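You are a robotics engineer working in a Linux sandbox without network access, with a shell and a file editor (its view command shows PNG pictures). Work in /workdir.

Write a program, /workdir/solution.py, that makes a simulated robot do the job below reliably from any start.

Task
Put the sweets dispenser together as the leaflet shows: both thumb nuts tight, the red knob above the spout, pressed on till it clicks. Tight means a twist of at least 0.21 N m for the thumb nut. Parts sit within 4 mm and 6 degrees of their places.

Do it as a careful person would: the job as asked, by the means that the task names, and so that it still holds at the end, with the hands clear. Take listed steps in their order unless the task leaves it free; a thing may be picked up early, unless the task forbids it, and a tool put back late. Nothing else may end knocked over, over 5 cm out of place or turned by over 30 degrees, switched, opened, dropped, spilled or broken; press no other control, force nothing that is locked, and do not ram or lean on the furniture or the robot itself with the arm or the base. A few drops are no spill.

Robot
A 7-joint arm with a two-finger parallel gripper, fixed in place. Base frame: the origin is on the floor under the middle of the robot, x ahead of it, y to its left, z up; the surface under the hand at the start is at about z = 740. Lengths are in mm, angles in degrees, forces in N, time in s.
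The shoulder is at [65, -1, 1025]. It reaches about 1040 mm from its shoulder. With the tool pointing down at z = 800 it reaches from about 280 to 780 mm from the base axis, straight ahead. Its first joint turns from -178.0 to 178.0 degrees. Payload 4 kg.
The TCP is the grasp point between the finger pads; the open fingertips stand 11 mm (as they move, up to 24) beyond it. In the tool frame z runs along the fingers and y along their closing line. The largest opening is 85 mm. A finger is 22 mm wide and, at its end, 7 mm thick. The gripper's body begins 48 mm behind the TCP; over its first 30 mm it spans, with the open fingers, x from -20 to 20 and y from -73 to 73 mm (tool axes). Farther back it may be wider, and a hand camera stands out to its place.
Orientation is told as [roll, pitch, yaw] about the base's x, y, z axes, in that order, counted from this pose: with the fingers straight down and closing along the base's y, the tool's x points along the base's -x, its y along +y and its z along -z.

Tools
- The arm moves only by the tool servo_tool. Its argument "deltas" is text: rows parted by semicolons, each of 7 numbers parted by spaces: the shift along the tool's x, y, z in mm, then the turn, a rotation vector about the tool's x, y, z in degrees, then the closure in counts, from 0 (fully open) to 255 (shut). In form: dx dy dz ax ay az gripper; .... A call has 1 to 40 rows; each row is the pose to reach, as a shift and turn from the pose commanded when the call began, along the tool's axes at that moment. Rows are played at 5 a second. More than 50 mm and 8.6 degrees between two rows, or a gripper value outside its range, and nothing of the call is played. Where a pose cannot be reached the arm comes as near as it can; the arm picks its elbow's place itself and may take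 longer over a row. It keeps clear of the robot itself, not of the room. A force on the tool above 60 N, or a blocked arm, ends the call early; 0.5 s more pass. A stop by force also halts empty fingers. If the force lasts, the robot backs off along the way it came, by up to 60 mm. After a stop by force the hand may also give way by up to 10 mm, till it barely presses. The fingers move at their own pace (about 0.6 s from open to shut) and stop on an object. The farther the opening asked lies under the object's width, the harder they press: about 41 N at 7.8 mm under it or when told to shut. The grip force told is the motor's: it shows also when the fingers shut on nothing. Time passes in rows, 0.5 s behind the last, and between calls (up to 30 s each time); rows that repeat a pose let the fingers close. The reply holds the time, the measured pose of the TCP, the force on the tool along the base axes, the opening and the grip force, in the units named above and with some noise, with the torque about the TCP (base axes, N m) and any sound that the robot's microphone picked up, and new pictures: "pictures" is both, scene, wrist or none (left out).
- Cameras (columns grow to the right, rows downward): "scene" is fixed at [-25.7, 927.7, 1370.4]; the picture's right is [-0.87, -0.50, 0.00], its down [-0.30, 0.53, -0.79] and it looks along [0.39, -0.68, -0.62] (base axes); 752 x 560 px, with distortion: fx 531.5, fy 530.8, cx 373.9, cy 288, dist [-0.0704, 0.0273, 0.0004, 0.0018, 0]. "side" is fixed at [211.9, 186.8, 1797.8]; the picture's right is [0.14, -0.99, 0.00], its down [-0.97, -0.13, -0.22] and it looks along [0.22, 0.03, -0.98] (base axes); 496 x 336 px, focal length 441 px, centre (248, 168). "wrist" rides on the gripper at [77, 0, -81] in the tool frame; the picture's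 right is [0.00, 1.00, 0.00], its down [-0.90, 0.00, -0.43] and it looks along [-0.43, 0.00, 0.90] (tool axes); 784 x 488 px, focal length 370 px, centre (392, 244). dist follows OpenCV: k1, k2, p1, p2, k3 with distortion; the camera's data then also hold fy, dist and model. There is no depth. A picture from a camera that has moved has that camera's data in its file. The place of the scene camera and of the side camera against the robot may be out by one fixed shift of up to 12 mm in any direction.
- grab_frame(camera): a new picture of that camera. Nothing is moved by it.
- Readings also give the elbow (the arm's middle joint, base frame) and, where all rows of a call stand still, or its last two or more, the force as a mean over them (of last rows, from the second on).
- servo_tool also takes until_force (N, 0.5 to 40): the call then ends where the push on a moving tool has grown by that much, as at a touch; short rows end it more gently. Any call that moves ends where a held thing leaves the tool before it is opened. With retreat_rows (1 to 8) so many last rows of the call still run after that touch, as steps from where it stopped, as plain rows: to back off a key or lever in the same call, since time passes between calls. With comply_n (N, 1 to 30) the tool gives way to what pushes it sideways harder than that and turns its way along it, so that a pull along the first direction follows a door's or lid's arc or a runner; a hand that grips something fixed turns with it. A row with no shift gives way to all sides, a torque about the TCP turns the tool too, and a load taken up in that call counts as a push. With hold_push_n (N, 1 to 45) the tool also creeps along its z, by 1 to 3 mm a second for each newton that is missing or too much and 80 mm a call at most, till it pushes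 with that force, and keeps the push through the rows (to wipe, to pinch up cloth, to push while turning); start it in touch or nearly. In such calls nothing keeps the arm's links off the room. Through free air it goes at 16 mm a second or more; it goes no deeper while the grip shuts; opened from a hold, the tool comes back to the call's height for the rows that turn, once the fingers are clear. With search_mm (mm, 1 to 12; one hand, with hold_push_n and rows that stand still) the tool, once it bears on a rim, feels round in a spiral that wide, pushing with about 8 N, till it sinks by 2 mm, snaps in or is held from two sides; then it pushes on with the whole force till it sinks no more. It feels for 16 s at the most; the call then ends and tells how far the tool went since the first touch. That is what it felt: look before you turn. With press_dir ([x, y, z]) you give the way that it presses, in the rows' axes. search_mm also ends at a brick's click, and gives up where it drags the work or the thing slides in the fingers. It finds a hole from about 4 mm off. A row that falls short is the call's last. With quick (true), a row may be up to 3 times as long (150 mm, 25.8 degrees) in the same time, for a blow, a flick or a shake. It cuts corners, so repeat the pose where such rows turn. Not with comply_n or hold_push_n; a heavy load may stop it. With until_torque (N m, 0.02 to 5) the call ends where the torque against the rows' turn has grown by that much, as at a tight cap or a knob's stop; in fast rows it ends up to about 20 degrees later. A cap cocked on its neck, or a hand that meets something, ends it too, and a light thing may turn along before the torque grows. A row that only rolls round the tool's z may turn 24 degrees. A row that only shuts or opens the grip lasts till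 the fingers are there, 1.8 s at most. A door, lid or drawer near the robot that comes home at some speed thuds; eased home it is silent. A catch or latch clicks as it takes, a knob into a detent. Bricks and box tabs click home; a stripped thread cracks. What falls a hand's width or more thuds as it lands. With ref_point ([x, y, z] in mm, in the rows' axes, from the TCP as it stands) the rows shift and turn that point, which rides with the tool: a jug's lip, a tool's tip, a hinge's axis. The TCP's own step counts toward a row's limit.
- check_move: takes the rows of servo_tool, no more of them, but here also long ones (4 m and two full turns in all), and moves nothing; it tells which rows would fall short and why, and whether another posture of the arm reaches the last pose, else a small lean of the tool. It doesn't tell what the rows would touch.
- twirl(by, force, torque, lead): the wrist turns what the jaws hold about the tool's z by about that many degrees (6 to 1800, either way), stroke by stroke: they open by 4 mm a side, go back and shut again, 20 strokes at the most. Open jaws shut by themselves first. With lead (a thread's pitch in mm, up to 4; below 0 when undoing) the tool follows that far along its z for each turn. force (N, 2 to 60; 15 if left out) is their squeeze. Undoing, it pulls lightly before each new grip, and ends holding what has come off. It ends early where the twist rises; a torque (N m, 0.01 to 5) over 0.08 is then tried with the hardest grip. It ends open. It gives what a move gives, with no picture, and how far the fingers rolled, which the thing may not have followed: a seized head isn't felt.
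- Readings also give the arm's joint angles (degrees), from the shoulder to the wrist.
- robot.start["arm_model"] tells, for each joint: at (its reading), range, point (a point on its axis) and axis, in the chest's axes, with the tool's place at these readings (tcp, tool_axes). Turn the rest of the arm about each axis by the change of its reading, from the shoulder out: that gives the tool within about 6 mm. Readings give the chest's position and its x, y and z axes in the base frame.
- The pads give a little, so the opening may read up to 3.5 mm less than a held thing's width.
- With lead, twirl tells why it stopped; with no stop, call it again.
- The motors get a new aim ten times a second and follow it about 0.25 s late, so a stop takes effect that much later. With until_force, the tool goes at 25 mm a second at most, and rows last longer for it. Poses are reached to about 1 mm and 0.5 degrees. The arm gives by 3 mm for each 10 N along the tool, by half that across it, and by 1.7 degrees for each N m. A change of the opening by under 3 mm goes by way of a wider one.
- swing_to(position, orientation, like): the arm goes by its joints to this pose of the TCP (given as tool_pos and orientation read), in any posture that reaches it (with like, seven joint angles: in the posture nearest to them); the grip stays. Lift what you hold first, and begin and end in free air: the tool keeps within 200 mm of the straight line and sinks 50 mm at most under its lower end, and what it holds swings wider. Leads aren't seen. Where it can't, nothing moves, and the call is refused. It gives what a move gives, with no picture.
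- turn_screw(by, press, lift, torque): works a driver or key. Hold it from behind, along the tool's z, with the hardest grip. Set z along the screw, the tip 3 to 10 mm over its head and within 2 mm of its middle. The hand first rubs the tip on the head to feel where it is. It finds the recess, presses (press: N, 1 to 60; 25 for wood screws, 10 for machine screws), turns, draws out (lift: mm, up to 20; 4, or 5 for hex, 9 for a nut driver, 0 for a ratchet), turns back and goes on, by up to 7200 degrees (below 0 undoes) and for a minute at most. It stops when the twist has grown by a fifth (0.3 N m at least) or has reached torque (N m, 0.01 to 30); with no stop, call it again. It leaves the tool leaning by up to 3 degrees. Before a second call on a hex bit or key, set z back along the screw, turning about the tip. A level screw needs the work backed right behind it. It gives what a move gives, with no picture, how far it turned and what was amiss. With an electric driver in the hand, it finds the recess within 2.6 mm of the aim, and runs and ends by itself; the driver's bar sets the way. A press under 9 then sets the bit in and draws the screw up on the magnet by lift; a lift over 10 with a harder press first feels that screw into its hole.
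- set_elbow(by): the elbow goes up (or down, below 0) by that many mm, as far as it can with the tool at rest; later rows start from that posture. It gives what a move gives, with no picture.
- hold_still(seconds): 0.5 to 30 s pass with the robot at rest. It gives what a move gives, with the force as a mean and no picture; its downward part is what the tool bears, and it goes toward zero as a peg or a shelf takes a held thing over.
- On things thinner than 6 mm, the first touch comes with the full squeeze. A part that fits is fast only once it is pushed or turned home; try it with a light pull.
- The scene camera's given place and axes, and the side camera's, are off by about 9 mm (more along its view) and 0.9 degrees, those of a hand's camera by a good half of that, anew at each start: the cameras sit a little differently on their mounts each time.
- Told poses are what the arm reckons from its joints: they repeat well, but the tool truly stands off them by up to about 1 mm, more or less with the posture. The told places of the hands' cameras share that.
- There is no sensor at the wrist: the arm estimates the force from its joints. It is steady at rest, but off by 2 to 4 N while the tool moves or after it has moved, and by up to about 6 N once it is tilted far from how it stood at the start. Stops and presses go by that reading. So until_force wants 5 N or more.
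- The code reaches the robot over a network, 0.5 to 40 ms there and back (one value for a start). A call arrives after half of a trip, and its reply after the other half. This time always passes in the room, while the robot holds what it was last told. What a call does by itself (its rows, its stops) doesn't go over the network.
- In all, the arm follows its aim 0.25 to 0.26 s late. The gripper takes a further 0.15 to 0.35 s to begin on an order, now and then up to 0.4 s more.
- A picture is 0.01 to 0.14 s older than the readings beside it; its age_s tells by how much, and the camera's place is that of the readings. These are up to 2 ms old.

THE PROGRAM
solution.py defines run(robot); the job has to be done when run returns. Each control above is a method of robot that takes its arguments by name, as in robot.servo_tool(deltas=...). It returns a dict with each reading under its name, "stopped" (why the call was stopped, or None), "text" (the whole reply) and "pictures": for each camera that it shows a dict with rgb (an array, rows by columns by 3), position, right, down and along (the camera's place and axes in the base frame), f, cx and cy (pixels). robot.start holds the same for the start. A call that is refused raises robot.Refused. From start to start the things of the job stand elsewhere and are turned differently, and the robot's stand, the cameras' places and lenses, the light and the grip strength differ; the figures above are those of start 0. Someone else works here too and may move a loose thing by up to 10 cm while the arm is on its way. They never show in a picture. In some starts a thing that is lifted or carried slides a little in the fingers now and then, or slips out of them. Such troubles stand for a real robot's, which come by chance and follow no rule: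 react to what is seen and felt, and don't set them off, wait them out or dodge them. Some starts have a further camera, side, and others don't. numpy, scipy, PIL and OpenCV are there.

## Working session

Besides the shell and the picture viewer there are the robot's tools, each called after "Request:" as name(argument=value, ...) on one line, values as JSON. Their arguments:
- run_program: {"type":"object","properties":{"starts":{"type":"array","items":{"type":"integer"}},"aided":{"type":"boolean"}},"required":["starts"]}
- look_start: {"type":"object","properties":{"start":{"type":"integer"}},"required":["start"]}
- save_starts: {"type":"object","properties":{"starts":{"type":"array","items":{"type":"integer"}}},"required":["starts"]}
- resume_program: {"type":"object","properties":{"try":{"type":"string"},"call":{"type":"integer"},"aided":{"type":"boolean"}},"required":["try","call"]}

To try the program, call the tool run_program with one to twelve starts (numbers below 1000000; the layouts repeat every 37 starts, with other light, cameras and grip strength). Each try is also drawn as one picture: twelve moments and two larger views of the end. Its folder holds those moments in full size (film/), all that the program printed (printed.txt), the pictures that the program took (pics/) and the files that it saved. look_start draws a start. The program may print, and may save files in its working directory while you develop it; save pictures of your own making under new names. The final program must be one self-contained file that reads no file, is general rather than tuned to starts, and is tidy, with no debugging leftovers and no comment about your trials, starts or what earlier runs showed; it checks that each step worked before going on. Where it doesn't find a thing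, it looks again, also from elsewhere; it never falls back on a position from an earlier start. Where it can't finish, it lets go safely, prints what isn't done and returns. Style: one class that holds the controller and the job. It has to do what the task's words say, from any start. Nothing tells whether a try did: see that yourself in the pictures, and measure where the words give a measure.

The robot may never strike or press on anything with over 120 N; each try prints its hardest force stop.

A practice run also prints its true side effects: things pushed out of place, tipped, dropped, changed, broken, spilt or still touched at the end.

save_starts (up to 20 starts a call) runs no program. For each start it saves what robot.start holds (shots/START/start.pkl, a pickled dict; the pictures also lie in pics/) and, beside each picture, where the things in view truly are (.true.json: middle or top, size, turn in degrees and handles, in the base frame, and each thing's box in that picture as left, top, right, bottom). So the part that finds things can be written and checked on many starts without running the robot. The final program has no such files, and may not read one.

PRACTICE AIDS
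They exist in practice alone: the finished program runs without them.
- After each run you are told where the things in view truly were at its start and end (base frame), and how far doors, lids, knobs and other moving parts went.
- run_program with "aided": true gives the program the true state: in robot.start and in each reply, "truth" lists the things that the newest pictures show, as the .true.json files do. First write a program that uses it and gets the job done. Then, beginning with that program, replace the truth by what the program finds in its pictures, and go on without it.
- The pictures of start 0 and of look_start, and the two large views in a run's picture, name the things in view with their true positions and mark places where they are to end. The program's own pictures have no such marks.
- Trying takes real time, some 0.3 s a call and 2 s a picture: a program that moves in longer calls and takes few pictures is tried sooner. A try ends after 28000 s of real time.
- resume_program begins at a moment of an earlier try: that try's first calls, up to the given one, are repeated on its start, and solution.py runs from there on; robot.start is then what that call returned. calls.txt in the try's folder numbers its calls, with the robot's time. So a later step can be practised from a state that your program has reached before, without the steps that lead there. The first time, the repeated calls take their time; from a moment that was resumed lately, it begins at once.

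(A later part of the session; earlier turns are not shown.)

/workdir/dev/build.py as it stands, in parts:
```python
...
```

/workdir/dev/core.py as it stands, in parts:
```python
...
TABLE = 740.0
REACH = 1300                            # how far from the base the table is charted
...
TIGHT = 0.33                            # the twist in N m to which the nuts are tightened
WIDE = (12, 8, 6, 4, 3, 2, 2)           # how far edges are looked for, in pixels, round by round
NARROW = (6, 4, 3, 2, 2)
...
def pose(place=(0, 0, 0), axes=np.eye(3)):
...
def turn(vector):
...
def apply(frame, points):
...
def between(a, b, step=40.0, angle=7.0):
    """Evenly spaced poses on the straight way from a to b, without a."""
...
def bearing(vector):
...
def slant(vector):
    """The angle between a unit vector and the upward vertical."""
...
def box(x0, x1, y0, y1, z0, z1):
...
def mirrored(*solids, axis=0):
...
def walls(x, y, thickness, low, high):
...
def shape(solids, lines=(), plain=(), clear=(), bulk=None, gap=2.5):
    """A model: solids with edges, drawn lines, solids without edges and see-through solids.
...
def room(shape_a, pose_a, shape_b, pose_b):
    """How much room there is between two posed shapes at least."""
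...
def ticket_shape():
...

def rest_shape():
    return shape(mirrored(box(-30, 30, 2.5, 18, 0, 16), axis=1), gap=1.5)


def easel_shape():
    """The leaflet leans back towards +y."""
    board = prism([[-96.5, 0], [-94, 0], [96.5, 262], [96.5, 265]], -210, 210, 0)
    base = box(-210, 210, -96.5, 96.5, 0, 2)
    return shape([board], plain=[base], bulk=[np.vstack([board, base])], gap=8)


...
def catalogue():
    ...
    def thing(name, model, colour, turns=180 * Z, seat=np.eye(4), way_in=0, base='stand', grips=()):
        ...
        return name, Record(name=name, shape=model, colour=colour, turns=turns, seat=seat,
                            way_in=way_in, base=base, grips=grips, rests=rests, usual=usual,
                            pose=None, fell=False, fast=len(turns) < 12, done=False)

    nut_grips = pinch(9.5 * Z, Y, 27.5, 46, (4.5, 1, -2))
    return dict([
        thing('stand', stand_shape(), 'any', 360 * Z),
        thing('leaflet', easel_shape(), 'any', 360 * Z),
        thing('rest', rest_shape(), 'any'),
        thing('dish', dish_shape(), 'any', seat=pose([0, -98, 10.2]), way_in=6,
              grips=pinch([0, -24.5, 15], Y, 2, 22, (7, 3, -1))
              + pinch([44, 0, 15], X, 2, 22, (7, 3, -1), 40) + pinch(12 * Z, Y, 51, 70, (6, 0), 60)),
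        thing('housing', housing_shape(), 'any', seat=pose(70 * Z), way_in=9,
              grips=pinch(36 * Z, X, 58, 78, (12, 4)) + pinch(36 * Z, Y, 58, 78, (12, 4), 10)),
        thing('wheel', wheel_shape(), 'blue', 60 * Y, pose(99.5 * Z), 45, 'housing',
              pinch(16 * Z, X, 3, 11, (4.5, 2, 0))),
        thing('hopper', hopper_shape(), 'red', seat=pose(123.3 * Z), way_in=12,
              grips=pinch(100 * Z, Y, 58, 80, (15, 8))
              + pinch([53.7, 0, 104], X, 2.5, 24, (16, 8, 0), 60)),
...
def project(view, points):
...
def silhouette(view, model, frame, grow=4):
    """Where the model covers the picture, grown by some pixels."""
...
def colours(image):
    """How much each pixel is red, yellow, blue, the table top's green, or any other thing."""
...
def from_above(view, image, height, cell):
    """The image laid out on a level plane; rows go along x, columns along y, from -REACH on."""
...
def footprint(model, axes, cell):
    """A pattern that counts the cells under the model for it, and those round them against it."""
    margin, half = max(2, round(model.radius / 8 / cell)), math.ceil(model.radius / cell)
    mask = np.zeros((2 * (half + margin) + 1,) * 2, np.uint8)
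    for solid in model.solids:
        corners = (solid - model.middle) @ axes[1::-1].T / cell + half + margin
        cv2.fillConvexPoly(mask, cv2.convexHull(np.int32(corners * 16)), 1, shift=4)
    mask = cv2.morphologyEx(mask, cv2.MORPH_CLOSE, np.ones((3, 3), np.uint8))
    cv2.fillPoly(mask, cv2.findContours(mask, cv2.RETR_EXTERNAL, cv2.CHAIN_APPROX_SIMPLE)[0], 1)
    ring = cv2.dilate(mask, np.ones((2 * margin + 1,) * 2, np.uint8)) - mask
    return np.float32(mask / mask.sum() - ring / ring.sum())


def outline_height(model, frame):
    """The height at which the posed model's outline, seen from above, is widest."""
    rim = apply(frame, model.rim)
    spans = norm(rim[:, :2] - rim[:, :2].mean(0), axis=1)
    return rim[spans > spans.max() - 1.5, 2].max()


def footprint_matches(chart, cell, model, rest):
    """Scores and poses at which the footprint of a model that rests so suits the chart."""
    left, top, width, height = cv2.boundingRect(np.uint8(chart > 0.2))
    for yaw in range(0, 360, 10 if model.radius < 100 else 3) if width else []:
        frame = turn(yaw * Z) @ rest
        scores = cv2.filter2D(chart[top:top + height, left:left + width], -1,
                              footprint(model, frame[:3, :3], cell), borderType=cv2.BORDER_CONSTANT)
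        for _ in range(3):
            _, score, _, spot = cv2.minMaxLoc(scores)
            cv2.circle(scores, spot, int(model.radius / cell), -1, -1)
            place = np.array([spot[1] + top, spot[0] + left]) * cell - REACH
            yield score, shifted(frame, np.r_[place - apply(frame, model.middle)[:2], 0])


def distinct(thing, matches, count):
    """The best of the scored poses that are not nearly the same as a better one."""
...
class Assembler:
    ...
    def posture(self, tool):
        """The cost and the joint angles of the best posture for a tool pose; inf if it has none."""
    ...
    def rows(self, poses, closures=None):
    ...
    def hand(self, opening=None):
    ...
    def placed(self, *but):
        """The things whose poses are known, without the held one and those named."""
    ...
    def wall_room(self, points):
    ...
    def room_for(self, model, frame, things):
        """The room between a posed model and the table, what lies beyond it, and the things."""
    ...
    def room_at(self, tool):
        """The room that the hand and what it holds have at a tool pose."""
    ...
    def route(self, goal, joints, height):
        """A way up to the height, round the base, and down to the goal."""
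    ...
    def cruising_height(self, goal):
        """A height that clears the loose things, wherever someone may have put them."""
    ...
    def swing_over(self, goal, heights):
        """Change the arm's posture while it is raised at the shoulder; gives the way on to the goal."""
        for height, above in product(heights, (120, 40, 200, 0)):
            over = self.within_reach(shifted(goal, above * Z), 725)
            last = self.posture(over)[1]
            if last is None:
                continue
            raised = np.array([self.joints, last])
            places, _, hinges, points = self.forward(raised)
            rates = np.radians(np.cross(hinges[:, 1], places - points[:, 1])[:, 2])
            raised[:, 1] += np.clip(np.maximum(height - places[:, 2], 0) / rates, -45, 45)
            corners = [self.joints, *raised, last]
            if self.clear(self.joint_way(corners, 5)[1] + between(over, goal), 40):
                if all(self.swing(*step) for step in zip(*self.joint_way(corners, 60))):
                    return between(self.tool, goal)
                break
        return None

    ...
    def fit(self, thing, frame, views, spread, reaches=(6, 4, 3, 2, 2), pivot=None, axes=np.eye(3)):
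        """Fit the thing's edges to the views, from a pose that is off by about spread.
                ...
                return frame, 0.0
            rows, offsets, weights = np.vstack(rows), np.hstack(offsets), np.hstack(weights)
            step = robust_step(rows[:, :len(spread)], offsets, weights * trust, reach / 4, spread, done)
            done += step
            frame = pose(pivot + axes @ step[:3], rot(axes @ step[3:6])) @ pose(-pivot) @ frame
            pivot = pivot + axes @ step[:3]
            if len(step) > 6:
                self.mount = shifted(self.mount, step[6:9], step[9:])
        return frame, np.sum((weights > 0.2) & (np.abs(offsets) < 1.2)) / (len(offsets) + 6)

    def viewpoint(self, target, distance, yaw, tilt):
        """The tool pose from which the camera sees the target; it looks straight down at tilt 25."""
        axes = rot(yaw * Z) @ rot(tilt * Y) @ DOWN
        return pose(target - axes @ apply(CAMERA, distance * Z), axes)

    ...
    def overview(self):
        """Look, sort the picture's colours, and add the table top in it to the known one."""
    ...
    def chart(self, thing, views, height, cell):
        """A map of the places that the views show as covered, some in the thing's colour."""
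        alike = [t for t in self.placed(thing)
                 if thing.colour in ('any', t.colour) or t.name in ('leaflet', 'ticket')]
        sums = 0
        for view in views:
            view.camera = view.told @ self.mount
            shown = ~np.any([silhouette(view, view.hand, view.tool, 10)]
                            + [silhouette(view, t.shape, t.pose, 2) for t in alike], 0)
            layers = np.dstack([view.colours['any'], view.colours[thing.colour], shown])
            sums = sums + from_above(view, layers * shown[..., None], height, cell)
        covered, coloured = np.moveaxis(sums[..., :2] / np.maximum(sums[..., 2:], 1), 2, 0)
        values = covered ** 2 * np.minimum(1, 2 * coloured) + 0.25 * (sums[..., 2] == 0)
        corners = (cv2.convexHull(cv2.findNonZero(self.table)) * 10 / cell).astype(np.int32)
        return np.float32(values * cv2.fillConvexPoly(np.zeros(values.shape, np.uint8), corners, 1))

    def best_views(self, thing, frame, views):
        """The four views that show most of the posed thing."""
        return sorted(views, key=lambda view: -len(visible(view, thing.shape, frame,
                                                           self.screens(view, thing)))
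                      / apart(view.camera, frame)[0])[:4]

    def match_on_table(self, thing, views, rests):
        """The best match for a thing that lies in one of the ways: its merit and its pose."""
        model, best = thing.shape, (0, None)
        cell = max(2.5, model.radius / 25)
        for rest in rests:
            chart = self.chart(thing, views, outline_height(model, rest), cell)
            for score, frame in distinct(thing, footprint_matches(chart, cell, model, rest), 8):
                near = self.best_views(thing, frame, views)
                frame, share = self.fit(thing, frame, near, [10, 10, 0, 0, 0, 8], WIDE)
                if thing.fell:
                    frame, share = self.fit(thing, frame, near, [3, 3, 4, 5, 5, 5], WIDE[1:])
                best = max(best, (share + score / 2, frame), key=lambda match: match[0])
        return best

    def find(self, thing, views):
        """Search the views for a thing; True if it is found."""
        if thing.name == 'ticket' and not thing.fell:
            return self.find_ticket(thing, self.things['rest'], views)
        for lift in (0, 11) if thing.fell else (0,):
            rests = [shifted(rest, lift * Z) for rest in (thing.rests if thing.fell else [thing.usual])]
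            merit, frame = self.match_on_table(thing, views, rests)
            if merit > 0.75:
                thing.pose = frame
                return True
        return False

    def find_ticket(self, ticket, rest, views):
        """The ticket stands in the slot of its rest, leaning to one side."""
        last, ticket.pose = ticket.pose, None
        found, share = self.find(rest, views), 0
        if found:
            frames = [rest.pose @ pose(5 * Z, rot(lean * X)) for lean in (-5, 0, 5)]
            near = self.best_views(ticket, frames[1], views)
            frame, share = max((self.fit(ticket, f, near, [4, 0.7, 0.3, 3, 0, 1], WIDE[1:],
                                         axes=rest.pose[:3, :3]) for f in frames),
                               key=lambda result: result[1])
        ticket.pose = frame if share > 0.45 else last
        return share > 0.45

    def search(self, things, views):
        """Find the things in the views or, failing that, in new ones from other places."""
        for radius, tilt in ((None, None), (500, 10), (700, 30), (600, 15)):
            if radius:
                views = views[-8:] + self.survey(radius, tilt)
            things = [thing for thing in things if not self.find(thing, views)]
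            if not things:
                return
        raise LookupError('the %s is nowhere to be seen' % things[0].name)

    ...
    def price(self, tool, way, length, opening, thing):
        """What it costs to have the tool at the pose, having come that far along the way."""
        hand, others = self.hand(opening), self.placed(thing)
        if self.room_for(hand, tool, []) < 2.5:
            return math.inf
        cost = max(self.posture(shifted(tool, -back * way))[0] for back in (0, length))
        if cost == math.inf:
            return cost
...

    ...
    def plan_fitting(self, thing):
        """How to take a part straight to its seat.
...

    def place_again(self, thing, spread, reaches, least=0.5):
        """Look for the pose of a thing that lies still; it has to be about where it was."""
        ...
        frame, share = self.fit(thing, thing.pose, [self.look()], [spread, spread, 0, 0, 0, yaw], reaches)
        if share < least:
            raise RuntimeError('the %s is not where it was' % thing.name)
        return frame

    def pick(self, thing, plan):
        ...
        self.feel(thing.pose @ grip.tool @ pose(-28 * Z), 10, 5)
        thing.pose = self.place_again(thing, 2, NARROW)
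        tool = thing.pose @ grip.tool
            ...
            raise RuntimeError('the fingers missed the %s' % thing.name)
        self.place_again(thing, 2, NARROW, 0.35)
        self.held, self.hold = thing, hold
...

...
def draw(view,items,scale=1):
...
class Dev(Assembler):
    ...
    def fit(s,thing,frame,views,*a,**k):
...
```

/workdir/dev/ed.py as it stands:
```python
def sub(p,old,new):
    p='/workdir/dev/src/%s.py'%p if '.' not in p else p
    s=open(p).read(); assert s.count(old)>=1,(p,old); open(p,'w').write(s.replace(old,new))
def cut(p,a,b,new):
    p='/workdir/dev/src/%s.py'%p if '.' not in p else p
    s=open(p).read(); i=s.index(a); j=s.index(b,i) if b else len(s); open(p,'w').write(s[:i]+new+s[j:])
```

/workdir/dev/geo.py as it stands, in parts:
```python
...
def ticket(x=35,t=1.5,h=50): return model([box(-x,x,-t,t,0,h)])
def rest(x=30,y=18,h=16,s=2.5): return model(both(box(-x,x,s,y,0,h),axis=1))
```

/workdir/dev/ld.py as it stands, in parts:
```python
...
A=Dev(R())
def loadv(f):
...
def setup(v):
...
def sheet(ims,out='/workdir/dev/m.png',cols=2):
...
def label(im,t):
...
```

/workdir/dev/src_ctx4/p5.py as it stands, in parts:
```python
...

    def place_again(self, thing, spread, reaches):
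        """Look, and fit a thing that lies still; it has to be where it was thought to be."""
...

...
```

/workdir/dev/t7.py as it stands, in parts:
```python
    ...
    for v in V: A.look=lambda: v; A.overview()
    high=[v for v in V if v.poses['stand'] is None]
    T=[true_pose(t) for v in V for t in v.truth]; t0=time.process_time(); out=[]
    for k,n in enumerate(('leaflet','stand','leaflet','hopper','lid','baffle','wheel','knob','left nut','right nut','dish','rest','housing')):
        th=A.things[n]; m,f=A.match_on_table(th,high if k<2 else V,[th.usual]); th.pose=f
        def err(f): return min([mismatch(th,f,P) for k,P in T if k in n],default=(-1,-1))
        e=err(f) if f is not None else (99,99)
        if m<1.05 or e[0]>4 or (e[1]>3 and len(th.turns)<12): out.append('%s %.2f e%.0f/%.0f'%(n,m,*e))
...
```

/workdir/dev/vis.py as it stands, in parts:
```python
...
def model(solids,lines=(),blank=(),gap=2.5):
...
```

```bash
cd /workdir/runs; f(){ grep -v 'follow_stand\|inspect' | cut -c1-150 | sed 's/  */ /g'; }; echo "## 8"; sed -n '/mark ticket/,$p' 032_start8/log.txt | f | head -8;  echo "## 15"; sed -n '/mark knob/,/mark baffle/p' 032_start15/log.txt | f | head -24; sed -n '/mark ticket/,$p' 032_start15/log.txt | f | head -14; echo "## 9"; grep housing 032_start9/log.txt | f; echo "## 27"; sed -n '/mark housing/,/mark wheel/p' 032_start27/log.txt | f | grep -v 'plan\|mark\| at t'; echo "## 3, 8"; grep -h -B2 -A4 Setback 032_start3/log.txt | f;  grep -h -B2 -A4 -m1 Setback 032_start8/log.txt | f
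```

```text
## 8
== mark ticket455 call 455 t 882.0 cpu 64
 find rest v[187, 188] 0.64 at [537. -16. 748.] up [-0. 0. 1.] yaw -202 err [-0. -5. 0.] tyaw -35.0 tilt 0
 find rest v[190, 191, 192] 0.89 at [536. -9. 748.] up [0. 0. 1.] yaw -214 err [-1. 2. 0.] tyaw -35.0 tilt 0
 find rest v[190, 191, 192] 0.89 at [536. -9. 748.] up [0. 0. 1.] yaw -214 err [-1. 2. 0.] tyaw -35.0 tilt 0
 find rest v[193, 194] 0.62 at [537. -16. 748.] up [-0. 0. 1.] yaw -202 err [-0. -5. 0.] tyaw -35.0 tilt 0
 find rest v[196, 197, 198] 0.75 at [537. -8. 748.] up [0. 0. 1.] yaw -209 err [-0. 3. 0.] tyaw -35.0 tilt 0
 find rest v[196, 197, 198] 0.75 at [537. -8. 748.] up [0. 0. 1.] yaw -209 err [-0. 3. 0.] tyaw -35.0 tilt 0
Setback: the ticket cannot be made out.
## 15
== mark knob334 call 334 t 689.8 cpu 49
 find knob v[133, 134] 1.23 at [ 313. -182. 752.] up [-0. 0. 1.] yaw 7 err [ 0. -1. -0.] tyaw -17.0 tilt 0
 plan knob 213 (grip 32 w33, 60, 41) cpu 4
Setback: there is no free way for the arm.
 at t 712.6 call 345 tool [ 347. -172. 1229.] open 52.4
== mark knob345 call 345 t 712.6 cpu 59
 find knob v[135, 136] 1.22 at [ 314. -182. 752.] up [-0. 0. 1.] yaw 8 err [ 1. -1. -0.] tyaw -17.0 tilt 0
 plan knob 214 (grip 32 w33, 60, 41) cpu 3
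 v137 place_again knob 0.84 d [-1.6 0.4 -0. ] [-0. -0. -0.] err [-0.9 -0.1 -0.2] yaw -5.2 tilt 0
 v138 place_again knob 0.03 d [-0.2 0.2 0. ] [-0. -0. -0.]
Setback: the knob is not where it was.
 at t 732.6 call 358 tool [ 318. -224. 778.] open 52.4
== mark knob360 call 360 t 735.3 cpu 63
 TRUTH moved knob [279.0, -139.0, 752.0] -18.0 0 54
 find knob v[139, 140] 1.28 at [ 279. -140. 752.] up [-0. -0. 1.] yaw 11 err [-0. -1. -0.] tyaw -18.0 tilt 0
 plan knob 214 (grip 32 w33, 59, 41) cpu 3
 v141 place_again knob 0.82 d [-0.7 -0.2 -0. ] [-0. -0. -0.] err [-1. -1.3 -0.2] yaw -0.8 tilt 0
 v142 place_again knob 0.73 d [ 0.4 -0.4 0. ] [ 0. -0. 0.] err [-0.6 -1.7 -0.2] yaw -0.8 tilt 0
 v143 place_again knob 0.63 d [ 0.1 -0.1 0. ] [0. 0. 0.] err [-0.5 -1.8 -0.2] yaw -0.8 tilt 0
 [387 check: row 18, 19, 20 (row 18: joint 6, 7 at its end (1 is at the shoulder); short by 1.0 mm and 35.0 degrees; another posture of the arm reac
 [388 swing]
 [389 swing]
 [390 swing]
 [391 swing]
== mark ticket484 call 484 t 910.8 cpu 76
 find rest v[199, 200] 0.72 at [ 414. -371. 748.] up [-0. -0. 1.] yaw 82 err [-3. -0. 0.] tyaw -89.0 tilt 0
 find rest v[201, 202, 203] 0.98 at [ 416. -371. 748.] up [0. 0. 1.] yaw 87 err [-1. -0. -0.] tyaw -89.0 tilt 0
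 find rest v[201, 202, 203] 0.98 at [ 416. -371. 748.] up [0. 0. 1.] yaw 87 err [-1. -0. -0.] tyaw -89.0 tilt 0
 find rest v[204, 205] 0.72 at [ 418. -372. 748.] up [0. 0. 1.] yaw 82 err [ 1. -1. -0.] tyaw -89.0 tilt 0
 find rest v[206, 207, 208] 0.98 at [ 417. -371. 748.] up [0. 0. 1.] yaw 88 err [-0. -0. -0.] tyaw -89.0 tilt 0
 find rest v[206, 207, 208] 0.98 at [ 417. -371. 748.] up [0. 0. 1.] yaw 88 err [-0. -0. -0.] tyaw -89.0 tilt 0
Setback: the ticket cannot be made out.
 at t 949.0 call 517 tool [ 545. 156. 1175.] open 23.2
== mark ticket517 call 517 t 949.0 cpu 83
 find rest v[209, 210] 0.84 at [ 417. -372. 748.] up [ 0. -0. 1.] yaw 88 err [-0. -1. 0.] tyaw -89.0 tilt 0
 plan ticket 11 (grip 0 w3, 5, 0) cpu 0
 v211 place_again ticket 0.90 d [-0. 0.8 0. ] [-0. -0. 0.8] err [-0.1 -1.4 0.1] yaw -0.2 tilt 5
 v212 place_again ticket 0.82 d [0.3 0.2 0. ] [0. 0. 0.] err [ 0.3 -1.2 0.1] yaw -0.2 tilt 5
## 9
 find housing v[7, 12, 6] 0.56 at [100. 361. 766.] up [0. 0. 1.] yaw -224 err [-15. -16. 0.] tyaw -42.0 tilt 0
 find housing v[13, 14, 15] 0.53 at [633. 744. 766.] up [0. 0. 1.] yaw 35 err [518. 367. 0.] tyaw -42.0 tilt 0
 find housing v[16, 17, 18] 0.54 at [943. 450. 767.] up [0. 0. 1.] yaw 48 err [828. 73. 1.] tyaw -42.0 tilt 0
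 find housing v[19, 20, 21] 0.61 at [932. 461. 767.] up [0. 0. 1.] yaw 47 err [817. 84. 1.] tyaw -42.0 tilt 0
Stopped, as the housing is nowhere to be seen. Not in place: dish, housing, wheel, hopper, left nut, right nut, knob, baffle, lid, ticket.
## 27
 find housing v[30, 31] 1.08 at [296. 623. 766.] up [ 0. -0. 1.] yaw 24 err [0. 0. 0.] tyaw 24.0 tilt 0
 v032 place_again housing 0.74 d [-0.1 0.1 -0. ] [-0. -0. 0.2] err [0. 0.5 0.5] yaw -0.1 tilt 0
 v033 place_again housing 0.48 d [-0.2 -0.1 -0. ] [-0. 0. -0.1] err [-0.2 0.4 0.5] yaw -0.2 tilt 0
Setback: the housing is not where it was.
 find housing v[34, 35] 1.14 at [296. 623. 766.] up [ 0. -0. 1.] yaw 24 err [0. 0. 0.] tyaw 24.0 tilt 0
 v036 place_again housing 0.78 d [-0.3 0.1 -0. ] [-0. -0. 0.2] err [-0.1 0.4 0.5] yaw -0.1 tilt 0
 v037 place_again housing 0.47 d [-0.1 0.1 -0. ] [-0. 0. -0.1] err [-0.2 0.5 0.5] yaw -0.3 tilt 0
Setback: the housing is not where it was.
 find housing v[38, 39] 1.14 at [296. 623. 766.] up [ 0. -0. 1.] yaw 24 err [-0. 0. 0.] tyaw 24.0 tilt 0
 v040 place_again housing 0.78 d [ 0.1 0. -0. ] [-0. -0. 0.1] err [0.1 0.3 0.5] yaw -0.2 tilt 0
 v041 place_again housing 0.47 d [-0.1 0.1 -0. ] [-0. 0. -0.] err [-0.1 0.4 0.5] yaw -0.2 tilt 0
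Setback: the housing is not where it was.
 find housing v[42, 43] 1.15 at [296. 623. 766.] up [ 0. -0. 1.] yaw 24 err [0. 0. 0.] tyaw 24.0 tilt 0
 v044 place_again housing 0.78 d [-0.1 -0.1 -0. ] [-0. -0. 0.2] err [-0. 0.3 0.5] yaw -0.1 tilt 0
 v045 place_again housing 0.51 d [ 0.2 0.1 -0. ] [-0. 0. -0.1] err [0.1 0.4 0.5] yaw -0.2 tilt 0
 v046 place_again housing 0.44 d [ 0.1 0.3 -0. ] [ 0. 0. -0.7] err [ 0.2 0.7 -0.5] yaw 0.1 tilt 0
 offer True short 0.4 [-1.7, -0.8, 0.1]
 v059 confirm housing 0.75 d [ 0.2 -0.1 -0.2] [ 0.1 -0.2 -0.2] err [ 0.8 0.2 -0.9] yaw -0.5 tilt 0
 seated True [ 0.3 -0.3 0.2] [0.4 0.3]
The housing is in place.
## 3, 8
 v050 place_again wheel 0.79 d [ 0.3 -0.2 -0. ] [ 0. -0. 0.3] err [ 1.3 1.3 -0. ] yaw 0.2 tilt 90
 v051 place_again wheel 0.01 d [0. 0.2 0. ] [-0. -0. -0.]
Setback: the wheel is not where it was.
 at t 174.4 call 123 tool [292. 638. 814.] open 11.2
== mark wheel125 call 125 t 177.5 cpu 37
 TRUTH moved wheel [230.0, 580.0, 759.0] -56.0 90 99
 find wheel v[52, 53] 1.27 at [232. 582. 759.] up [ 1. -0. 0.] yaw -56 err [ 2. 2. -0.] tyaw -56.0 tilt 90
 v015 place_again dish 0.83 d [-0.1 -0.5 -0. ] [-0. -0. 1.1] err [-0.8 0.8 -0.4] yaw 0.2 tilt 0
 v016 place_again dish 0.01 d [-0.2 -0.1 0. ] [ 0. -0. -0.1]
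Setback: the dish is not where it was.
 at t 97.7 call 52 tool [561. 232. 800.] open 21.6
== mark dish54 call 54 t 100.7 cpu 32
 TRUTH moved dish [487.0, 144.0, 751.0] 132.0 0 91
 find dish v[17, 18] 1.13 at [487. 147. 751.] up [ 0. -0. 1.] yaw -228 err [-0. 3. -0.] tyaw 132.0 tilt 0
```

```bash
cd /workdir/dev; cat > t12.py <<'E'
from ld import *
ims=[]
F=sorted(glob.glob(f'/workdir/runs/032_start9/v*over.pkl')); V=[loadv(f) for f in F]
for v in V: A.look=lambda: v; A.overview()
setup(V[13]); th=A.things['housing']; c=np.array([115,377,766.])
for v in V[:15]:
    v.camera=v.told@A.mount; u=project(v,c).astype(int)
    if (u>0).all() and (u<[784,488]).all():
        im=np.pad(np.clip(v.image,0,255).astype(np.uint8),((80,80),(80,80),(0,0)))[u[1]:u[1]+160,u[0]:u[0]+160]
        m=np.pad(v.colours['any'],80)[u[1]:u[1]+160,u[0]:u[0]+160]
        ims+= [label(im,v.file[:4]),np.uint8(np.dstack([m]*3)*255)]
for W in (V[:5],V[:12]):
    ch=A.chart(th,W,outline_height(th.shape,th.usual),2.5); i,j=((c[:2]+REACH)/2.5).astype(int)
    ims.append(np.uint8(np.dstack([ch[i-80:i+80,j-80:j+80]]*3).clip(0,1)*255))
    print([(round(sc,2),f[:2,3].round(0)) for sc,f in distinct(th,footprint_matches(ch,2.5,th.shape,th.usual),8)],c)
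sheet(ims,cols=8)
E
OMP_NUM_THREADS=1 python3 t12.py
```

```text
[(0.56, array([628., 752.])), (0.56, array([628., 752.])), (0.45, array([620., 760.])), (0.45, array([620., 760.])), (0.43, array([100., 360.])), (0.43, array([100., 358.])), (0.41, array([ 675., -212.])), (0.41, array([ 672., -212.]))] [115. 377. 766.]
[(0.56, array([628., 752.])), (0.56, array([628., 752.])), (0.45, array([620., 760.])), (0.45, array([620., 760.])), (0.41, array([ 675., -212.])), (0.41, array([ 672., -212.])), (0.39, array([100., 360.])), (0.39, array([ 98., 360.]))] [115. 377. 766.]
```

View /workdir/dev/m.png

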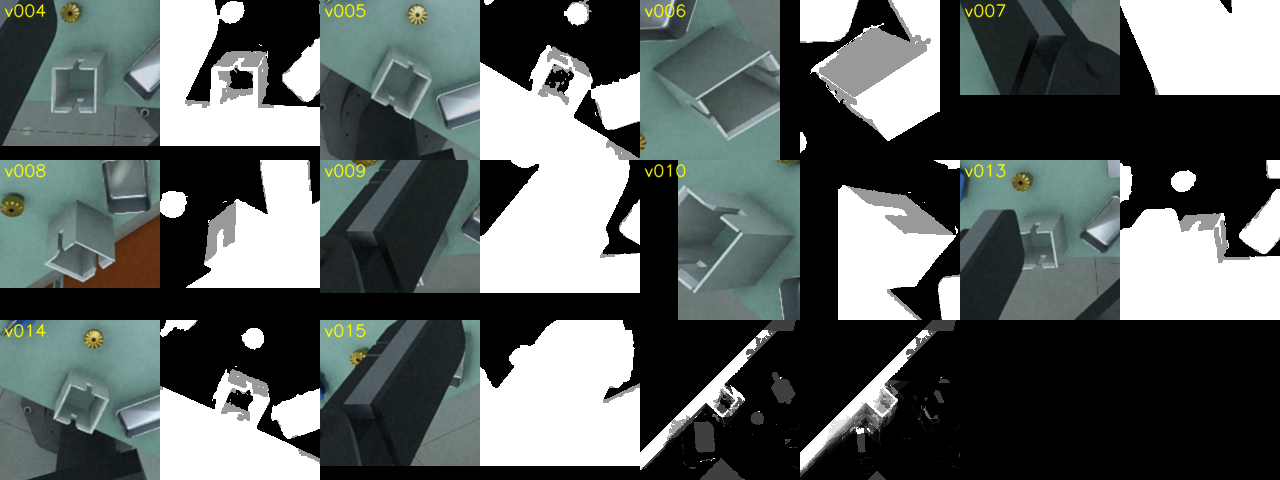

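```bash
cd /workdir/dev; python3 - <<'E'
from ed import *
cut('p4b','        sums = 0\n','    def best_views','''        corners, sums = cv2.convexHull(cv2.findNonZero(self.table))[:, 0, ::-1] * 10.0 - REACH, 0
        for view in views:
            view.camera = view.told @ self.mount
            shown = ~np.any([silhouette(view, view.hand, view.tool, 10)]
                            + [silhouette(view, t.shape, t.pose, 2) for t in alike], 0)
            layers = np.dstack([view.colours['any'], view.colours[thing.colour], shown])
            layers = from_above(view, layers * shown[..., None], height, cell)
            eye = view.camera[:3, 3]            # only what is seen against the table counts
            table = eye[:2] + (corners - eye[:2]) * (eye[2] - height) / (eye[2] - TABLE)
            sums = sums + layers * cv2.fillConvexPoly(np.zeros(layers.shape, np.uint8),
                                                      np.int32((table[:, ::-1] + REACH) / cell), (1, 1, 1))
        covered, coloured = np.moveaxis(sums[..., :2] / np.maximum(sums[..., 2:], 1), 2, 0)
        return np.float32(covered ** 2 * np.minimum(1, 2 * coloured) + 0.2 * (sums[..., 2] == 0))

''')
cut('p2',"    mask = cv2.morphologyEx(mask, cv2.MORPH_CLOSE","def outline_height",'''    whole = cv2.morphologyEx(mask, cv2.MORPH_CLOSE, np.ones((3, 3), np.uint8))
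    cv2.fillPoly(whole, cv2.findContours(whole, cv2.RETR_EXTERNAL, cv2.CHAIN_APPROX_SIMPLE)[0], 1)
    ring = cv2.dilate(whole, np.ones((2 * margin + 1,) * 2, np.uint8)) - whole
    return np.float32(mask / mask.sum() - ring / ring.sum())


''')
sub('p2','np.uint8(chart > 0.2)','np.uint8(chart > 0.25)')
sub('p2','''    left, top, width, height = cv2.boundingRect(np.uint8(chart > 0.25))
''','''    margin = np.ones((int(model.radius / cell),) * 2, np.uint8)
    left, top, width, height = cv2.boundingRect(cv2.dilate(np.uint8(chart > 0.25), margin))
''')
# rest and ticket as one
cut('p1','def rest_shape','def easel_shape','''def rest_shape(*ticket):
    blocks = mirrored(box(-30, 30, 2.5, 18, 0, 16), axis=1)
    return shape([*blocks, *ticket], bulk=blocks, gap=1.5)


''')
sub('p1',"WIDE = (12","LEANING = np.array([[1, 0, 0, 0], [0, 0.9962, -0.0872, 0],     # the ticket's pose in its rest\n                    [0, 0.0872, 0.9962, 5], [0, 0, 0, 1]])\nWIDE = (12")
sub('p1b',"        thing('rest', rest_shape(), 'any'),\n","        thing('rest', rest_shape(), 'any'),\n        thing('rest with ticket', rest_shape(apply(LEANING, ticket_shape().solids[0])), 'any', 360 * Z),\n")
cut('p4b','    def find_ticket','    def search','''    def find_ticket(self, ticket, rest, views):
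        """The ticket leans in the slot of its rest; the two are looked for as one."""
        known, ticket.pose, rest.pose = (ticket.pose, rest.pose), None, None
        merit, frame = self.match_on_table(self.things['rest with ticket'], views, [rest.usual])
        if merit < 0.75:
            ticket.pose, rest.pose = known
            return False
        rest.pose = frame
        frames = [frame @ turn(yaw * Z) @ LEANING for yaw in (0, 180)]
        near = self.best_views(ticket, frames[0], views)
        ticket.pose, share = max((self.fit(ticket, f, near, [2, 0.7, 0.3, 2, 0, 1], WIDE[1:],
                                           axes=frame[:3, :3]) for f in frames),
                                 key=lambda result: result[1])
        return share > 0.4

''')
# tolerance
cut('p4',"        return frame, np.sum((weights","    def viewpoint",'''        close = np.abs(offsets) < np.maximum(1.2, 0.5 * norm(rows[:, :3], axis=1))
        return frame, np.sum(close & (weights > 0.2)) / (len(offsets) + 6)

''')
sub('p5',"    def place_again(self, thing, spread, reaches, least=0.5):","    def place_again(self, thing, spread, reaches):")
sub('p5',"        if share < least:","        if share < 0.35:")
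sub('p5',"self.place_again(thing, 2, NARROW, 0.35)","self.place_again(thing, 2, NARROW)")
s=open('t7.py').read()
s=s.replace("'dish','rest','housing')","'dish','rest with ticket','housing')").replace("if k in n],default","if k in n[:9]],default").replace("th.pose=f\n","th.pose=f\n        if n[:4]=='rest': th.pose=None; A.things['rest'].pose=f; th=A.things['rest']\n")
s=s.replace("high=[v for v in V if v.poses['stand'] is None]","high=[v for v in V if v.poses['stand'] is None]; V0=V")
open('t7.py','w').write(s)
E
python3 build.py; export OMP_NUM_THREADS=1; (python3 t7.py 031_start{0,13,27} 032_start{3,4,6,8,9,12,15,19,22} > o1.txt 2>&1 &  python3 t7.py 030_start{2,5,11,13,16,20,22,27,33,34,35} > o2.txt 2>&1; wait); cat o1.txt o2.txt
```

```text
031_start0 11 leaflet 0.98 e2/1; stand 0.85 e5/0; leaflet 0.90 e4/2 cpu 18
031_start13 12 leaflet 1.05 e15/1; stand 0.95 e6/1; leaflet 0.96 e3/0 cpu 19
031_start27 17 leaflet 0.98 e21/1; stand 0.82 e13/0; leaflet 1.13 e6/0 cpu 20
032_start3 11 leaflet 1.11 e6/179; stand 0.98 e6/0; leaflet 1.26 e8/0 cpu 18
032_start4 11 leaflet 1.25 e5/180; stand 0.84 e4/3; leaflet 1.23 e6/1 cpu 20
032_start6 11 leaflet 0.84 e7/1; stand 0.77 e6/3; leaflet 1.14 e10/0 cpu 20
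032_start8 12 leaflet 0.99 e3/0; stand 1.02 e5/0; leaflet 1.09 e6/0; rest with ticket 1.02 e4/0; housing 1.04 e3/0 cpu 21
032_start9 12 leaflet 0.99 e9/0; stand 1.00 e2/0; leaflet 0.94 e7/2 cpu 19
032_start12 18 leaflet 1.05 e4/0; stand 0.97 e2/0; leaflet 0.96 e6/1 cpu 20
032_start15 11 leaflet 1.03 e12/1; stand 0.88 e10/0; leaflet 1.11 e4/0 cpu 18
032_start19 12 leaflet 0.86 e9/0; stand 0.92 e2/0; leaflet 1.06 e6/0 cpu 18
032_start22 12 leaflet 0.89 e8/1; stand 0.99 e1/1; leaflet 0.97 e4/0 cpu 19
030_start2 5 leaflet 0.96 e-1/-1; stand 1.02 e2/0; leaflet 0.94 e-1/-1 cpu 15
030_start5 4 leaflet 0.87 e-1/-1; stand 0.90 e2/0 cpu 14
030_start11 4  cpu 14
030_start13 4 stand 0.94 e6/1 cpu 13
030_start16 4 leaflet 0.97 e-1/-1; stand 1.02 e5/0 cpu 12
030_start20 4 leaflet 1.06 e14/0; stand 0.93 e10/0; leaflet 1.09 e5/0 cpu 14
030_start22 5 leaflet 0.88 e7/1; stand 0.99 e1/1; leaflet 0.96 e3/0 cpu 15
030_start27 4 leaflet 1.02 e-1/-1; stand 0.82 e13/0 cpu 14
030_start33 5 stand 0.90 e5/0; leaflet 1.03 e-1/-1 cpu 15
030_start34 5 leaflet 0.94 e-1/-1 cpu 15
030_start35 4 stand 0.90 e4/0 cpu 13
```

```bash
cd /workdir/dev; cat > t13.py <<'E'
from ld import *
ims=[]
for run in ('032_start4','032_start6'):
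    V=[loadv(f) for f in sorted(glob.glob(f'/workdir/runs/{run}/v*.pkl'))[:4]]
    for t in A.things.values(): t.pose=None
    A.table*=0; A.mount=np.eye(4); A.held=None; A.quiet=True
    for v in V: A.look=lambda: v; A.overview()
    th=A.things['leaflet']; m,f=A.match_on_table(th,V,[th.usual]); th.pose=f
    st=A.things['stand']; m,g=A.match_on_table(st,V,[st.usual]); 
    print(f[:3,3],bearing(f[:3,1])-90,{(tuple(t['centre']),t['yaw']) for v in V for t in v.truth if t['name']=='leaflet'})
    for v in V[-3:]: ims.append(cv2.resize(draw(v,[(th.shape,f,[]),(st.shape,g,[])]),None,fx=.6,fy=.6,interpolation=cv2.INTER_AREA))
sheet(ims,cols=3)
E
OMP_NUM_THREADS=1 python3 t13.py
```

```text
[631.63594273 621.08867223 740.        ] -223.94712413103255 set()
[613.20387923 683.46370485 740.00000204] -44.55157574391125 set()
```

View /workdir/dev/m.png

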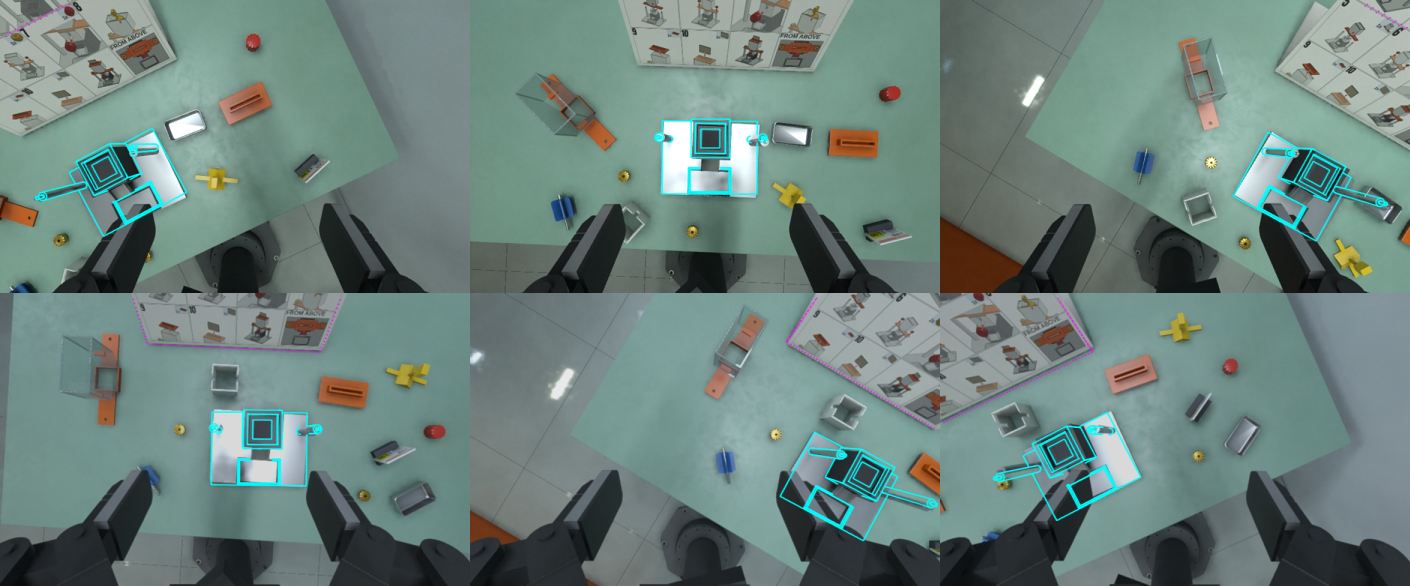

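```bash
cd /workdir/dev; python3 - <<'E'
from ed import *
sub('p4b',"""                near = self.best_views(thing, frame, views)
                frame, share = self.fit(thing, frame, near, [10""","""                if thing.name == 'leaflet' and frame[:2, 1] @ frame[:2, 3] < 0:
                    continue                    # it faces the robot
                near = self.best_views(thing, frame, views)
                frame, share = self.fit(thing, frame, near, [10""")
sub('p4b',"            if merit > 0.75:\n","            if merit > (0.6 if thing.name == 'stand' else 0.75):\n")
E
python3 build.py; cat >> ld.py <<'E'
def from_mark(path):
    class R: start={}; Refused=Exception
    return Dev(R(),base64.b64encode(zlib.compress(open(path,'rb').read())).decode())
E
cat > t10.py <<'E'
from ld import *
B=from_mark('/workdir/runs/032_start15/mark_knob334.pkl'); v=loadv(glob.glob('/workdir/runs/032_start15/v134*.pkl')[0])
k=B.things['knob']; p=B.plan_fitting(k); k.pose=p.start; B.opening=52; B.tool=v.tool; B.joints=B.posture(v.tool)[1]
tool=p.start@p.grip.tool; print('tool',tool.round(2),B.walls.round(2))
for back in (110,85,60,0):
    t=tool@pose(-back*Z); c,j=B.posture(t); print(back,round(c,1),j is not None and j.round(0),'room',B.room_at(t).round(0))
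goal=tool@pose(-110*Z); c,j=B.posture(goal); print('cruise',B.cruising_height(goal))
for h in (900,1000,1100,1200):
    P=B.route(goal,j,h); print(h,[int(B.room_at(t)) for t in P])
print({t.name:int(room(B.hand(),goal,t.shape,t.pose)) for t in B.placed()})
E
OMP_NUM_THREADS=1 python3 t10.py; sed -n 334,346p ../runs/032_start15/calls.txt
```

```text
tool [[   0.15    0.96    0.26  306.84]
 [   0.48   -0.3     0.83 -199.54]
 [   0.87   -0.     -0.5   763.98]
 [   0.      0.      0.      1.  ]] [[    0.      -1.    -650.  ]
 [   -0.02     1.    -575.27]
 [    0.99    -0.11  -941.06]
 [    0.96    -0.28  -978.8 ]
 [    1.       0.04  -963.41]
 [    0.85     0.53 -1007.77]]
110 29.3 [-76.  62.   0.  80. -27.  93. 161.] room 34.0
85 32.5 [-75.  62.   0.  84. -28.  89. 163.] room 47.0
60 36.2 [-86.  65. -22.  88. -15.  80. 149.] room 34.0
0 37.2 [-83.  66. -21.  96. -17.  70. 152.] room 4.0
cruise 839.7000017607196
900 [55, 62, 71, 70, 61, 63, 67, 65, 60, 61, 71, 63, 62, 49, 34, 34, 34, 34]
1000 [50, 62, 69, 81, 80, 79, 77, 75, 71, 67, 63, 77, 62, 64, 87, 67, 49, 34, 34, 34, 34, 34, 34, 34]
1100 [50, 60, 70, 80, 91, 89, 89, 89, 87, 86, 83, 80, 76, 72, 67, 62, 79, 87, 67, 49, 34, 34, 34, 34, 34, 34, 34, 34, 34, 34]
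1200 [50, 60, 71, 81, 60, 92, 124, 157, 189, 189, 186, 187, 186, 183, 180, 176, 172, 156, 131, 108, 87, 67, 49, 34, 34, 34, 34, 34, 34, 34, 34, 34, 34, 34, 34]
{'stand': 75, 'leaflet': 269, 'rest': 72, 'dish': 147, 'housing': 161, 'wheel': 168, 'hopper': 81, 'left nut': 343, 'right nut': 189, 'knob': 77, 'baffle': 94, 'lid': 143, 'ticket': 76}
334 689.8 s grab_frame
335 690.1 s check_move
336 694.7 s servo_tool
337 694.7 s grab_frame
338 694.9 s check_move
339 697.2 s servo_tool
340 697.2 s grab_frame
341 702.9 s servo_tool
342 705.9 s servo_tool
343 708.4 s servo_tool
344 710.6 s servo_tool
345 712.6 s servo_tool
346 712.6 s check_move
```

```bash
cd /workdir/dev; python3 - <<'E'
from ed import *
sub('p5',"""        if self.room_for(hand, tool, []) < 2.5:
            return math.inf
""","""        if (self.room_for(hand, tool, []) < 2.5
                or self.wall_room(apply(tool, hand.rim - 110 * Z)).min() < 35):
            return math.inf
""")
sub('p3',"+ between(over, goal), 40):","+ between(over, goal), 32):")
E
python3 build.py; sed -n '/mark right nut/,$p' ../runs/032_start27/log.txt | grep -v 'follow_stand\|inspect' | cut -c1-150 | sed 's/  */ /g' | head -24; ls ../runs/032_start27/mark_right*
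```

```text
== mark right nut339 call 339 t 585.0 cpu 64
 find right nut v[126, 127] 1.37 at [121. 421. 747.] up [0. 0. 1.] yaw 10 err [-0. 0. 0.] tyaw -156.0 tilt 0
 plan right nut 9 (grip 0 w28, 0, 0) cpu 0
 v128 place_again right nut 0.84 d [ 0.8 -0.3 -0. ] [-0. -0. 0.] err [0.3 0. 0.4] yaw -14.2 tilt 0
 v129 place_again right nut 0.75 d [-0.2 0.8 -0. ] [ 0. -0. 0.] err [0.1 0.9 0.4] yaw -14.2 tilt 0
 v130 place_again right nut 0.57 d [-0.3 0.3 -0. ] [ 0. -0. 0.] err [ 0.8 1.2 -0.6] yaw -14.2 tilt 0
 [365 servo_tool stopped: stopped in row 19: the held thing left the tool; the commanded pose is now the measured one]
 [365 heard: thud]
Setback: the right nut slipped out of the fingers.
 at t 618.1 call 365 tool [ 410. 418. 1041.] open 0.0
== mark right nut367 call 367 t 620.9 cpu 66
 TRUTH moved nut [316.0, 439.0, 757.0] 159.0 0 91
 find right nut v[131, 132] 0.91 at [317. 441. 753.] up [0.63 0.49 0.6 ] yaw 12 err [ 1. 2. -4.] tyaw 159.0 tilt 0
 [378 check: row 30, 31, 32, 33, 34, 35, 36 (row 30: joint 6, 7 at its end (1 is at the shoulder); short by 2.0 mm and 99.0 degrees; another posture
 [379 swing]
 [380 swing]
 [381 swing]
 find right nut v[133, 134, 135] 0.91 at [313. 433. 755.] up [ 0.99 0.13 -0.01] yaw 24 err [-3. -6. -2.] tyaw 159.0 tilt 0
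 plan right nut None cpu 0
 plan right nut None cpu 2
Setback: the right nut cannot be gripped where it lies.
 at t 652.4 call 389 tool [257. 431. 878.] open 35.9
== mark right nut391 call 391 t 661.1 cpu 78
 find right nut v[136, 137, 138] 1.31 at [316. 439. 757.] up [ 0.02 -0.02 1. ] yaw -0 err [ 0. -0. 0.] tyaw 159.0 tilt 0
../runs/032_start27/mark_right_nut339.pkl
../runs/032_start27/mark_right_nut367.pkl
../runs/032_start27/mark_right_nut391.pkl
../runs/032_start27/mark_right_nut421.pkl
../runs/032_start27/mark_right_nut450.pkl
../runs/032_start27/mark_right_nut479.pkl
../runs/032_start27/mark_right_nut509.pkl
../runs/032_start27/mark_right_nut538.pkl
../runs/032_start27/mark_right_nut566.pkl
../runs/032_start27/mark_right_nut595.pkl
```

```bash
cd /workdir/runs; for r in 031_start0 032_start12 032_start27; do grep -B8 -A2 'slipped out' $r/log.txt | grep 'left the tool\|at t\|plan\|find\|Setback' | cut -c1-130| sed 's/  */ /g'; done; sed -n 248,255p 032_start27/calls.txt; sed -n 360,366p 032_start27/calls.txt; cd ../dev; cat > t10.py <<'E'
from ld import *
B=from_mark('/workdir/runs/032_start27/mark_right_nut421.pkl')
k=B.things['right nut']; print((inv(B.things['stand'].pose)@k.pose).round(2))
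for g in k.grips:
    if g.cost: continue
    out=[]
    for sp in k.turns:
        t=k.pose@sp@g.tool
        if t[2,2]>-.3: continue
        c=B.price(t,t[:3,2],60,g.opening,k)
        out.append('%.0f'%c if c<1e9 else '(%s)'%min((room(B.hand(g.opening),t,o.shape,o.pose).round(0),o.name[:3]) for o in B.placed(k))[0])
    if out: print(round(slant(-g.tool[:3,2])),' '.join(out))
E
OMP_NUM_THREADS=1 python3 t10.py
```

```text
 find wheel v[32, 33] 1.32 at [170. 632. 759.] up [1. 0. 0.] yaw -57 err [ 0. -2. -0.] tyaw -57.0 tilt 90
 plan wheel 58 (grip 10 w3, 33, 15) cpu 0
Setback: the wheel slipped out of the fingers.
 at t 189.8 call 136 tool [193. 625. 821.] open 0.0
 [378 check: row 18, 19, 20, 21, 22, 23 (row 18: joint 7 at its end (1 is at the shoulder); short by 8.0 mm and 114.0 degrees; a
Setback: there is no free way for the arm.
 at t 778.6 call 386 tool [ 731. 285. 1310.] open 33.2
 [390 servo_tool stopped: stopped in row 8: the held thing left the tool; the commanded pose is now the measured one]
 find housing v[37, 38] 1.21 at [492. 468. 766.] up [-0. -0. 1.] yaw -262 err [-0. 1. 0.] tyaw -82.0 tilt 0
 plan housing 2 (grip 0 w58, 0, 0) cpu 0
 [130 servo_tool stopped: stopped in row 11: the held thing left the tool; the commanded pose is now the measured one]
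Setback: the housing slipped out of the fingers.
 at t 192.0 call 130 tool [475. 397. 962.] open 0.0
 find left nut v[98, 99] 1.34 at [264. 305. 747.] up [0. 0. 1.] yaw 12 err [1. 1. 0.] tyaw 159.0 tilt 0
 plan left nut 12 (grip 0 w28, 0, 0) cpu 0
 [254 servo_tool stopped: stopped in row 14: the held thing left the tool; the commanded pose is now the measured one]
Setback: the left nut slipped out of the fingers.
 at t 330.2 call 254 tool [ 293. 364. 1018.] open 0.0
 find right nut v[126, 127] 1.37 at [121. 421. 747.] up [0. 0. 1.] yaw 10 err [-0. 0. 0.] tyaw -156.0 tilt 0
 plan right nut 9 (grip 0 w28, 0, 0) cpu 0
 [365 servo_tool stopped: stopped in row 19: the held thing left the tool; the commanded pose is now the measured one]
Setback: the right nut slipped out of the fingers.
 at t 618.1 call 365 tool [ 410. 418. 1041.] open 0.0
248 323.0 s servo_tool
249 323.9 s servo_tool
250 325.4 s servo_tool
251 325.5 s grab_frame
252 326.4 s servo_tool
253 327.0 s check_move
254 330.2 s servo_tool
255 331.8 s servo_tool
360 610.2 s servo_tool
361 612.1 s servo_tool
362 612.1 s grab_frame
363 613.1 s servo_tool
364 613.6 s check_move
365 618.1 s servo_tool
366 619.8 s servo_tool
[[  0.67  -0.73   0.1  -69.22]
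 [  0.74   0.68  -0.02 -86.34]
 [ -0.05   0.09   0.99   1.9 ]
 [  0.     0.     0.     1.  ]]
0 (-4.0) (-4.0) (-10.0) (-9.0) (-9.0) (-9.0) (-23.0) (-25.0) (-25.0) (-9.0) (-9.0) (-4.0)
15 (-30.0) (-42.0) (-36.0) (-12.0) (-3.0) (-5.0) (-5.0) (-10.0) (-7.0) (-10.0) (-10.0) (-5.0)
30 (-39.0) (-41.0) (-28.0) (-12.0) (-5.0) (-5.0) (-5.0) (-5.0) (-5.0) (-11.0) (-14.0) (-19.0)
45 (-46.0) (-27.0) (-31.0) (-16.0) (-4.0) (-5.0) (-5.0) (-5.0) (-4.0) (-9.0) (-15.0) (-21.0)
60 (-29.0) (-29.0) (-25.0) (-19.0) (-5.0) (-4.0) (-5.0) (-5.0) (-9.0) (-6.0) (-19.0) (-29.0)
75 (-17.0) (-19.0) (-5.0) (-5.0) (-5.0)
75 (-5.0) (-17.0) (-19.0) (-5.0) (-5.0)
60 (-5.0) (-5.0) (-9.0) (-6.0) (-19.0) (-29.0) (-29.0) (-29.0) (-24.0) (-19.0) (-5.0) (-4.0)
45 (-5.0) (-5.0) (-4.0) (-9.0) (-15.0) (-21.0) (-46.0) (-27.0) (-31.0) (-16.0) (-4.0) (-5.0)
30 (-5.0) (-5.0) (-5.0) (-11.0) (-14.0) (-19.0) (-39.0) (-41.0) (-28.0) (-12.0) (-5.0) (-5.0)
15 (-5.0) (-5.0) (-7.0) (-10.0) (-10.0) (-16.0) (-30.0) (-42.0) (-36.0) (-18.0) (-3.0) (-5.0)
0 (-23.0) (-25.0) (-25.0) (-9.0) (-9.0) (-4.0) (-4.0) (-4.0) (-10.0) (-9.0) (-9.0) (-9.0)
15 (-30.0) (-42.0) (-36.0) (-18.0) (-3.0) (-5.0) (-5.0) (-5.0) (-7.0) (-10.0) (-10.0) (-16.0)
30 (-39.0) (-41.0) (-28.0) (-12.0) (-5.0) (-5.0) (-5.0) (-5.0) (-5.0) (-11.0) (-14.0) (-19.0)
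45 (-46.0) (-27.0) (-31.0) (-16.0) (-4.0) (-5.0) (-5.0) (-5.0) (-4.0) (-9.0) (-15.0) (-21.0)
60 (-29.0) (-29.0) (-24.0) (-19.0) (-5.0) (-4.0) (-5.0) (-5.0) (-9.0) (-6.0) (-19.0) (-29.0)
75 (-17.0) (-19.0) (-5.0) (-5.0) (-5.0)
75 (-5.0) (-17.0) (-19.0) (-5.0) (-5.0)
60 (-5.0) (-5.0) (-9.0) (-6.0) (-19.0) (-29.0) (-29.0) (-29.0) (-25.0) (-19.0) (-5.0) (-4.0)
45 (-5.0) (-5.0) (-4.0) (-9.0) (-15.0) (-21.0) (-46.0) (-27.0) (-31.0) (-16.0) (-4.0) (-5.0)
30 (-5.0) (-5.0) (-5.0) (-11.0) (-14.0) (-19.0) (-39.0) (-41.0) (-28.0) (-12.0) (-5.0) (-5.0)
15 (-5.0) (-10.0) (-7.0) (-10.0) (-10.0) (-5.0) (-30.0) (-42.0) (-36.0) (-12.0) (-3.0) (-5.0)
```

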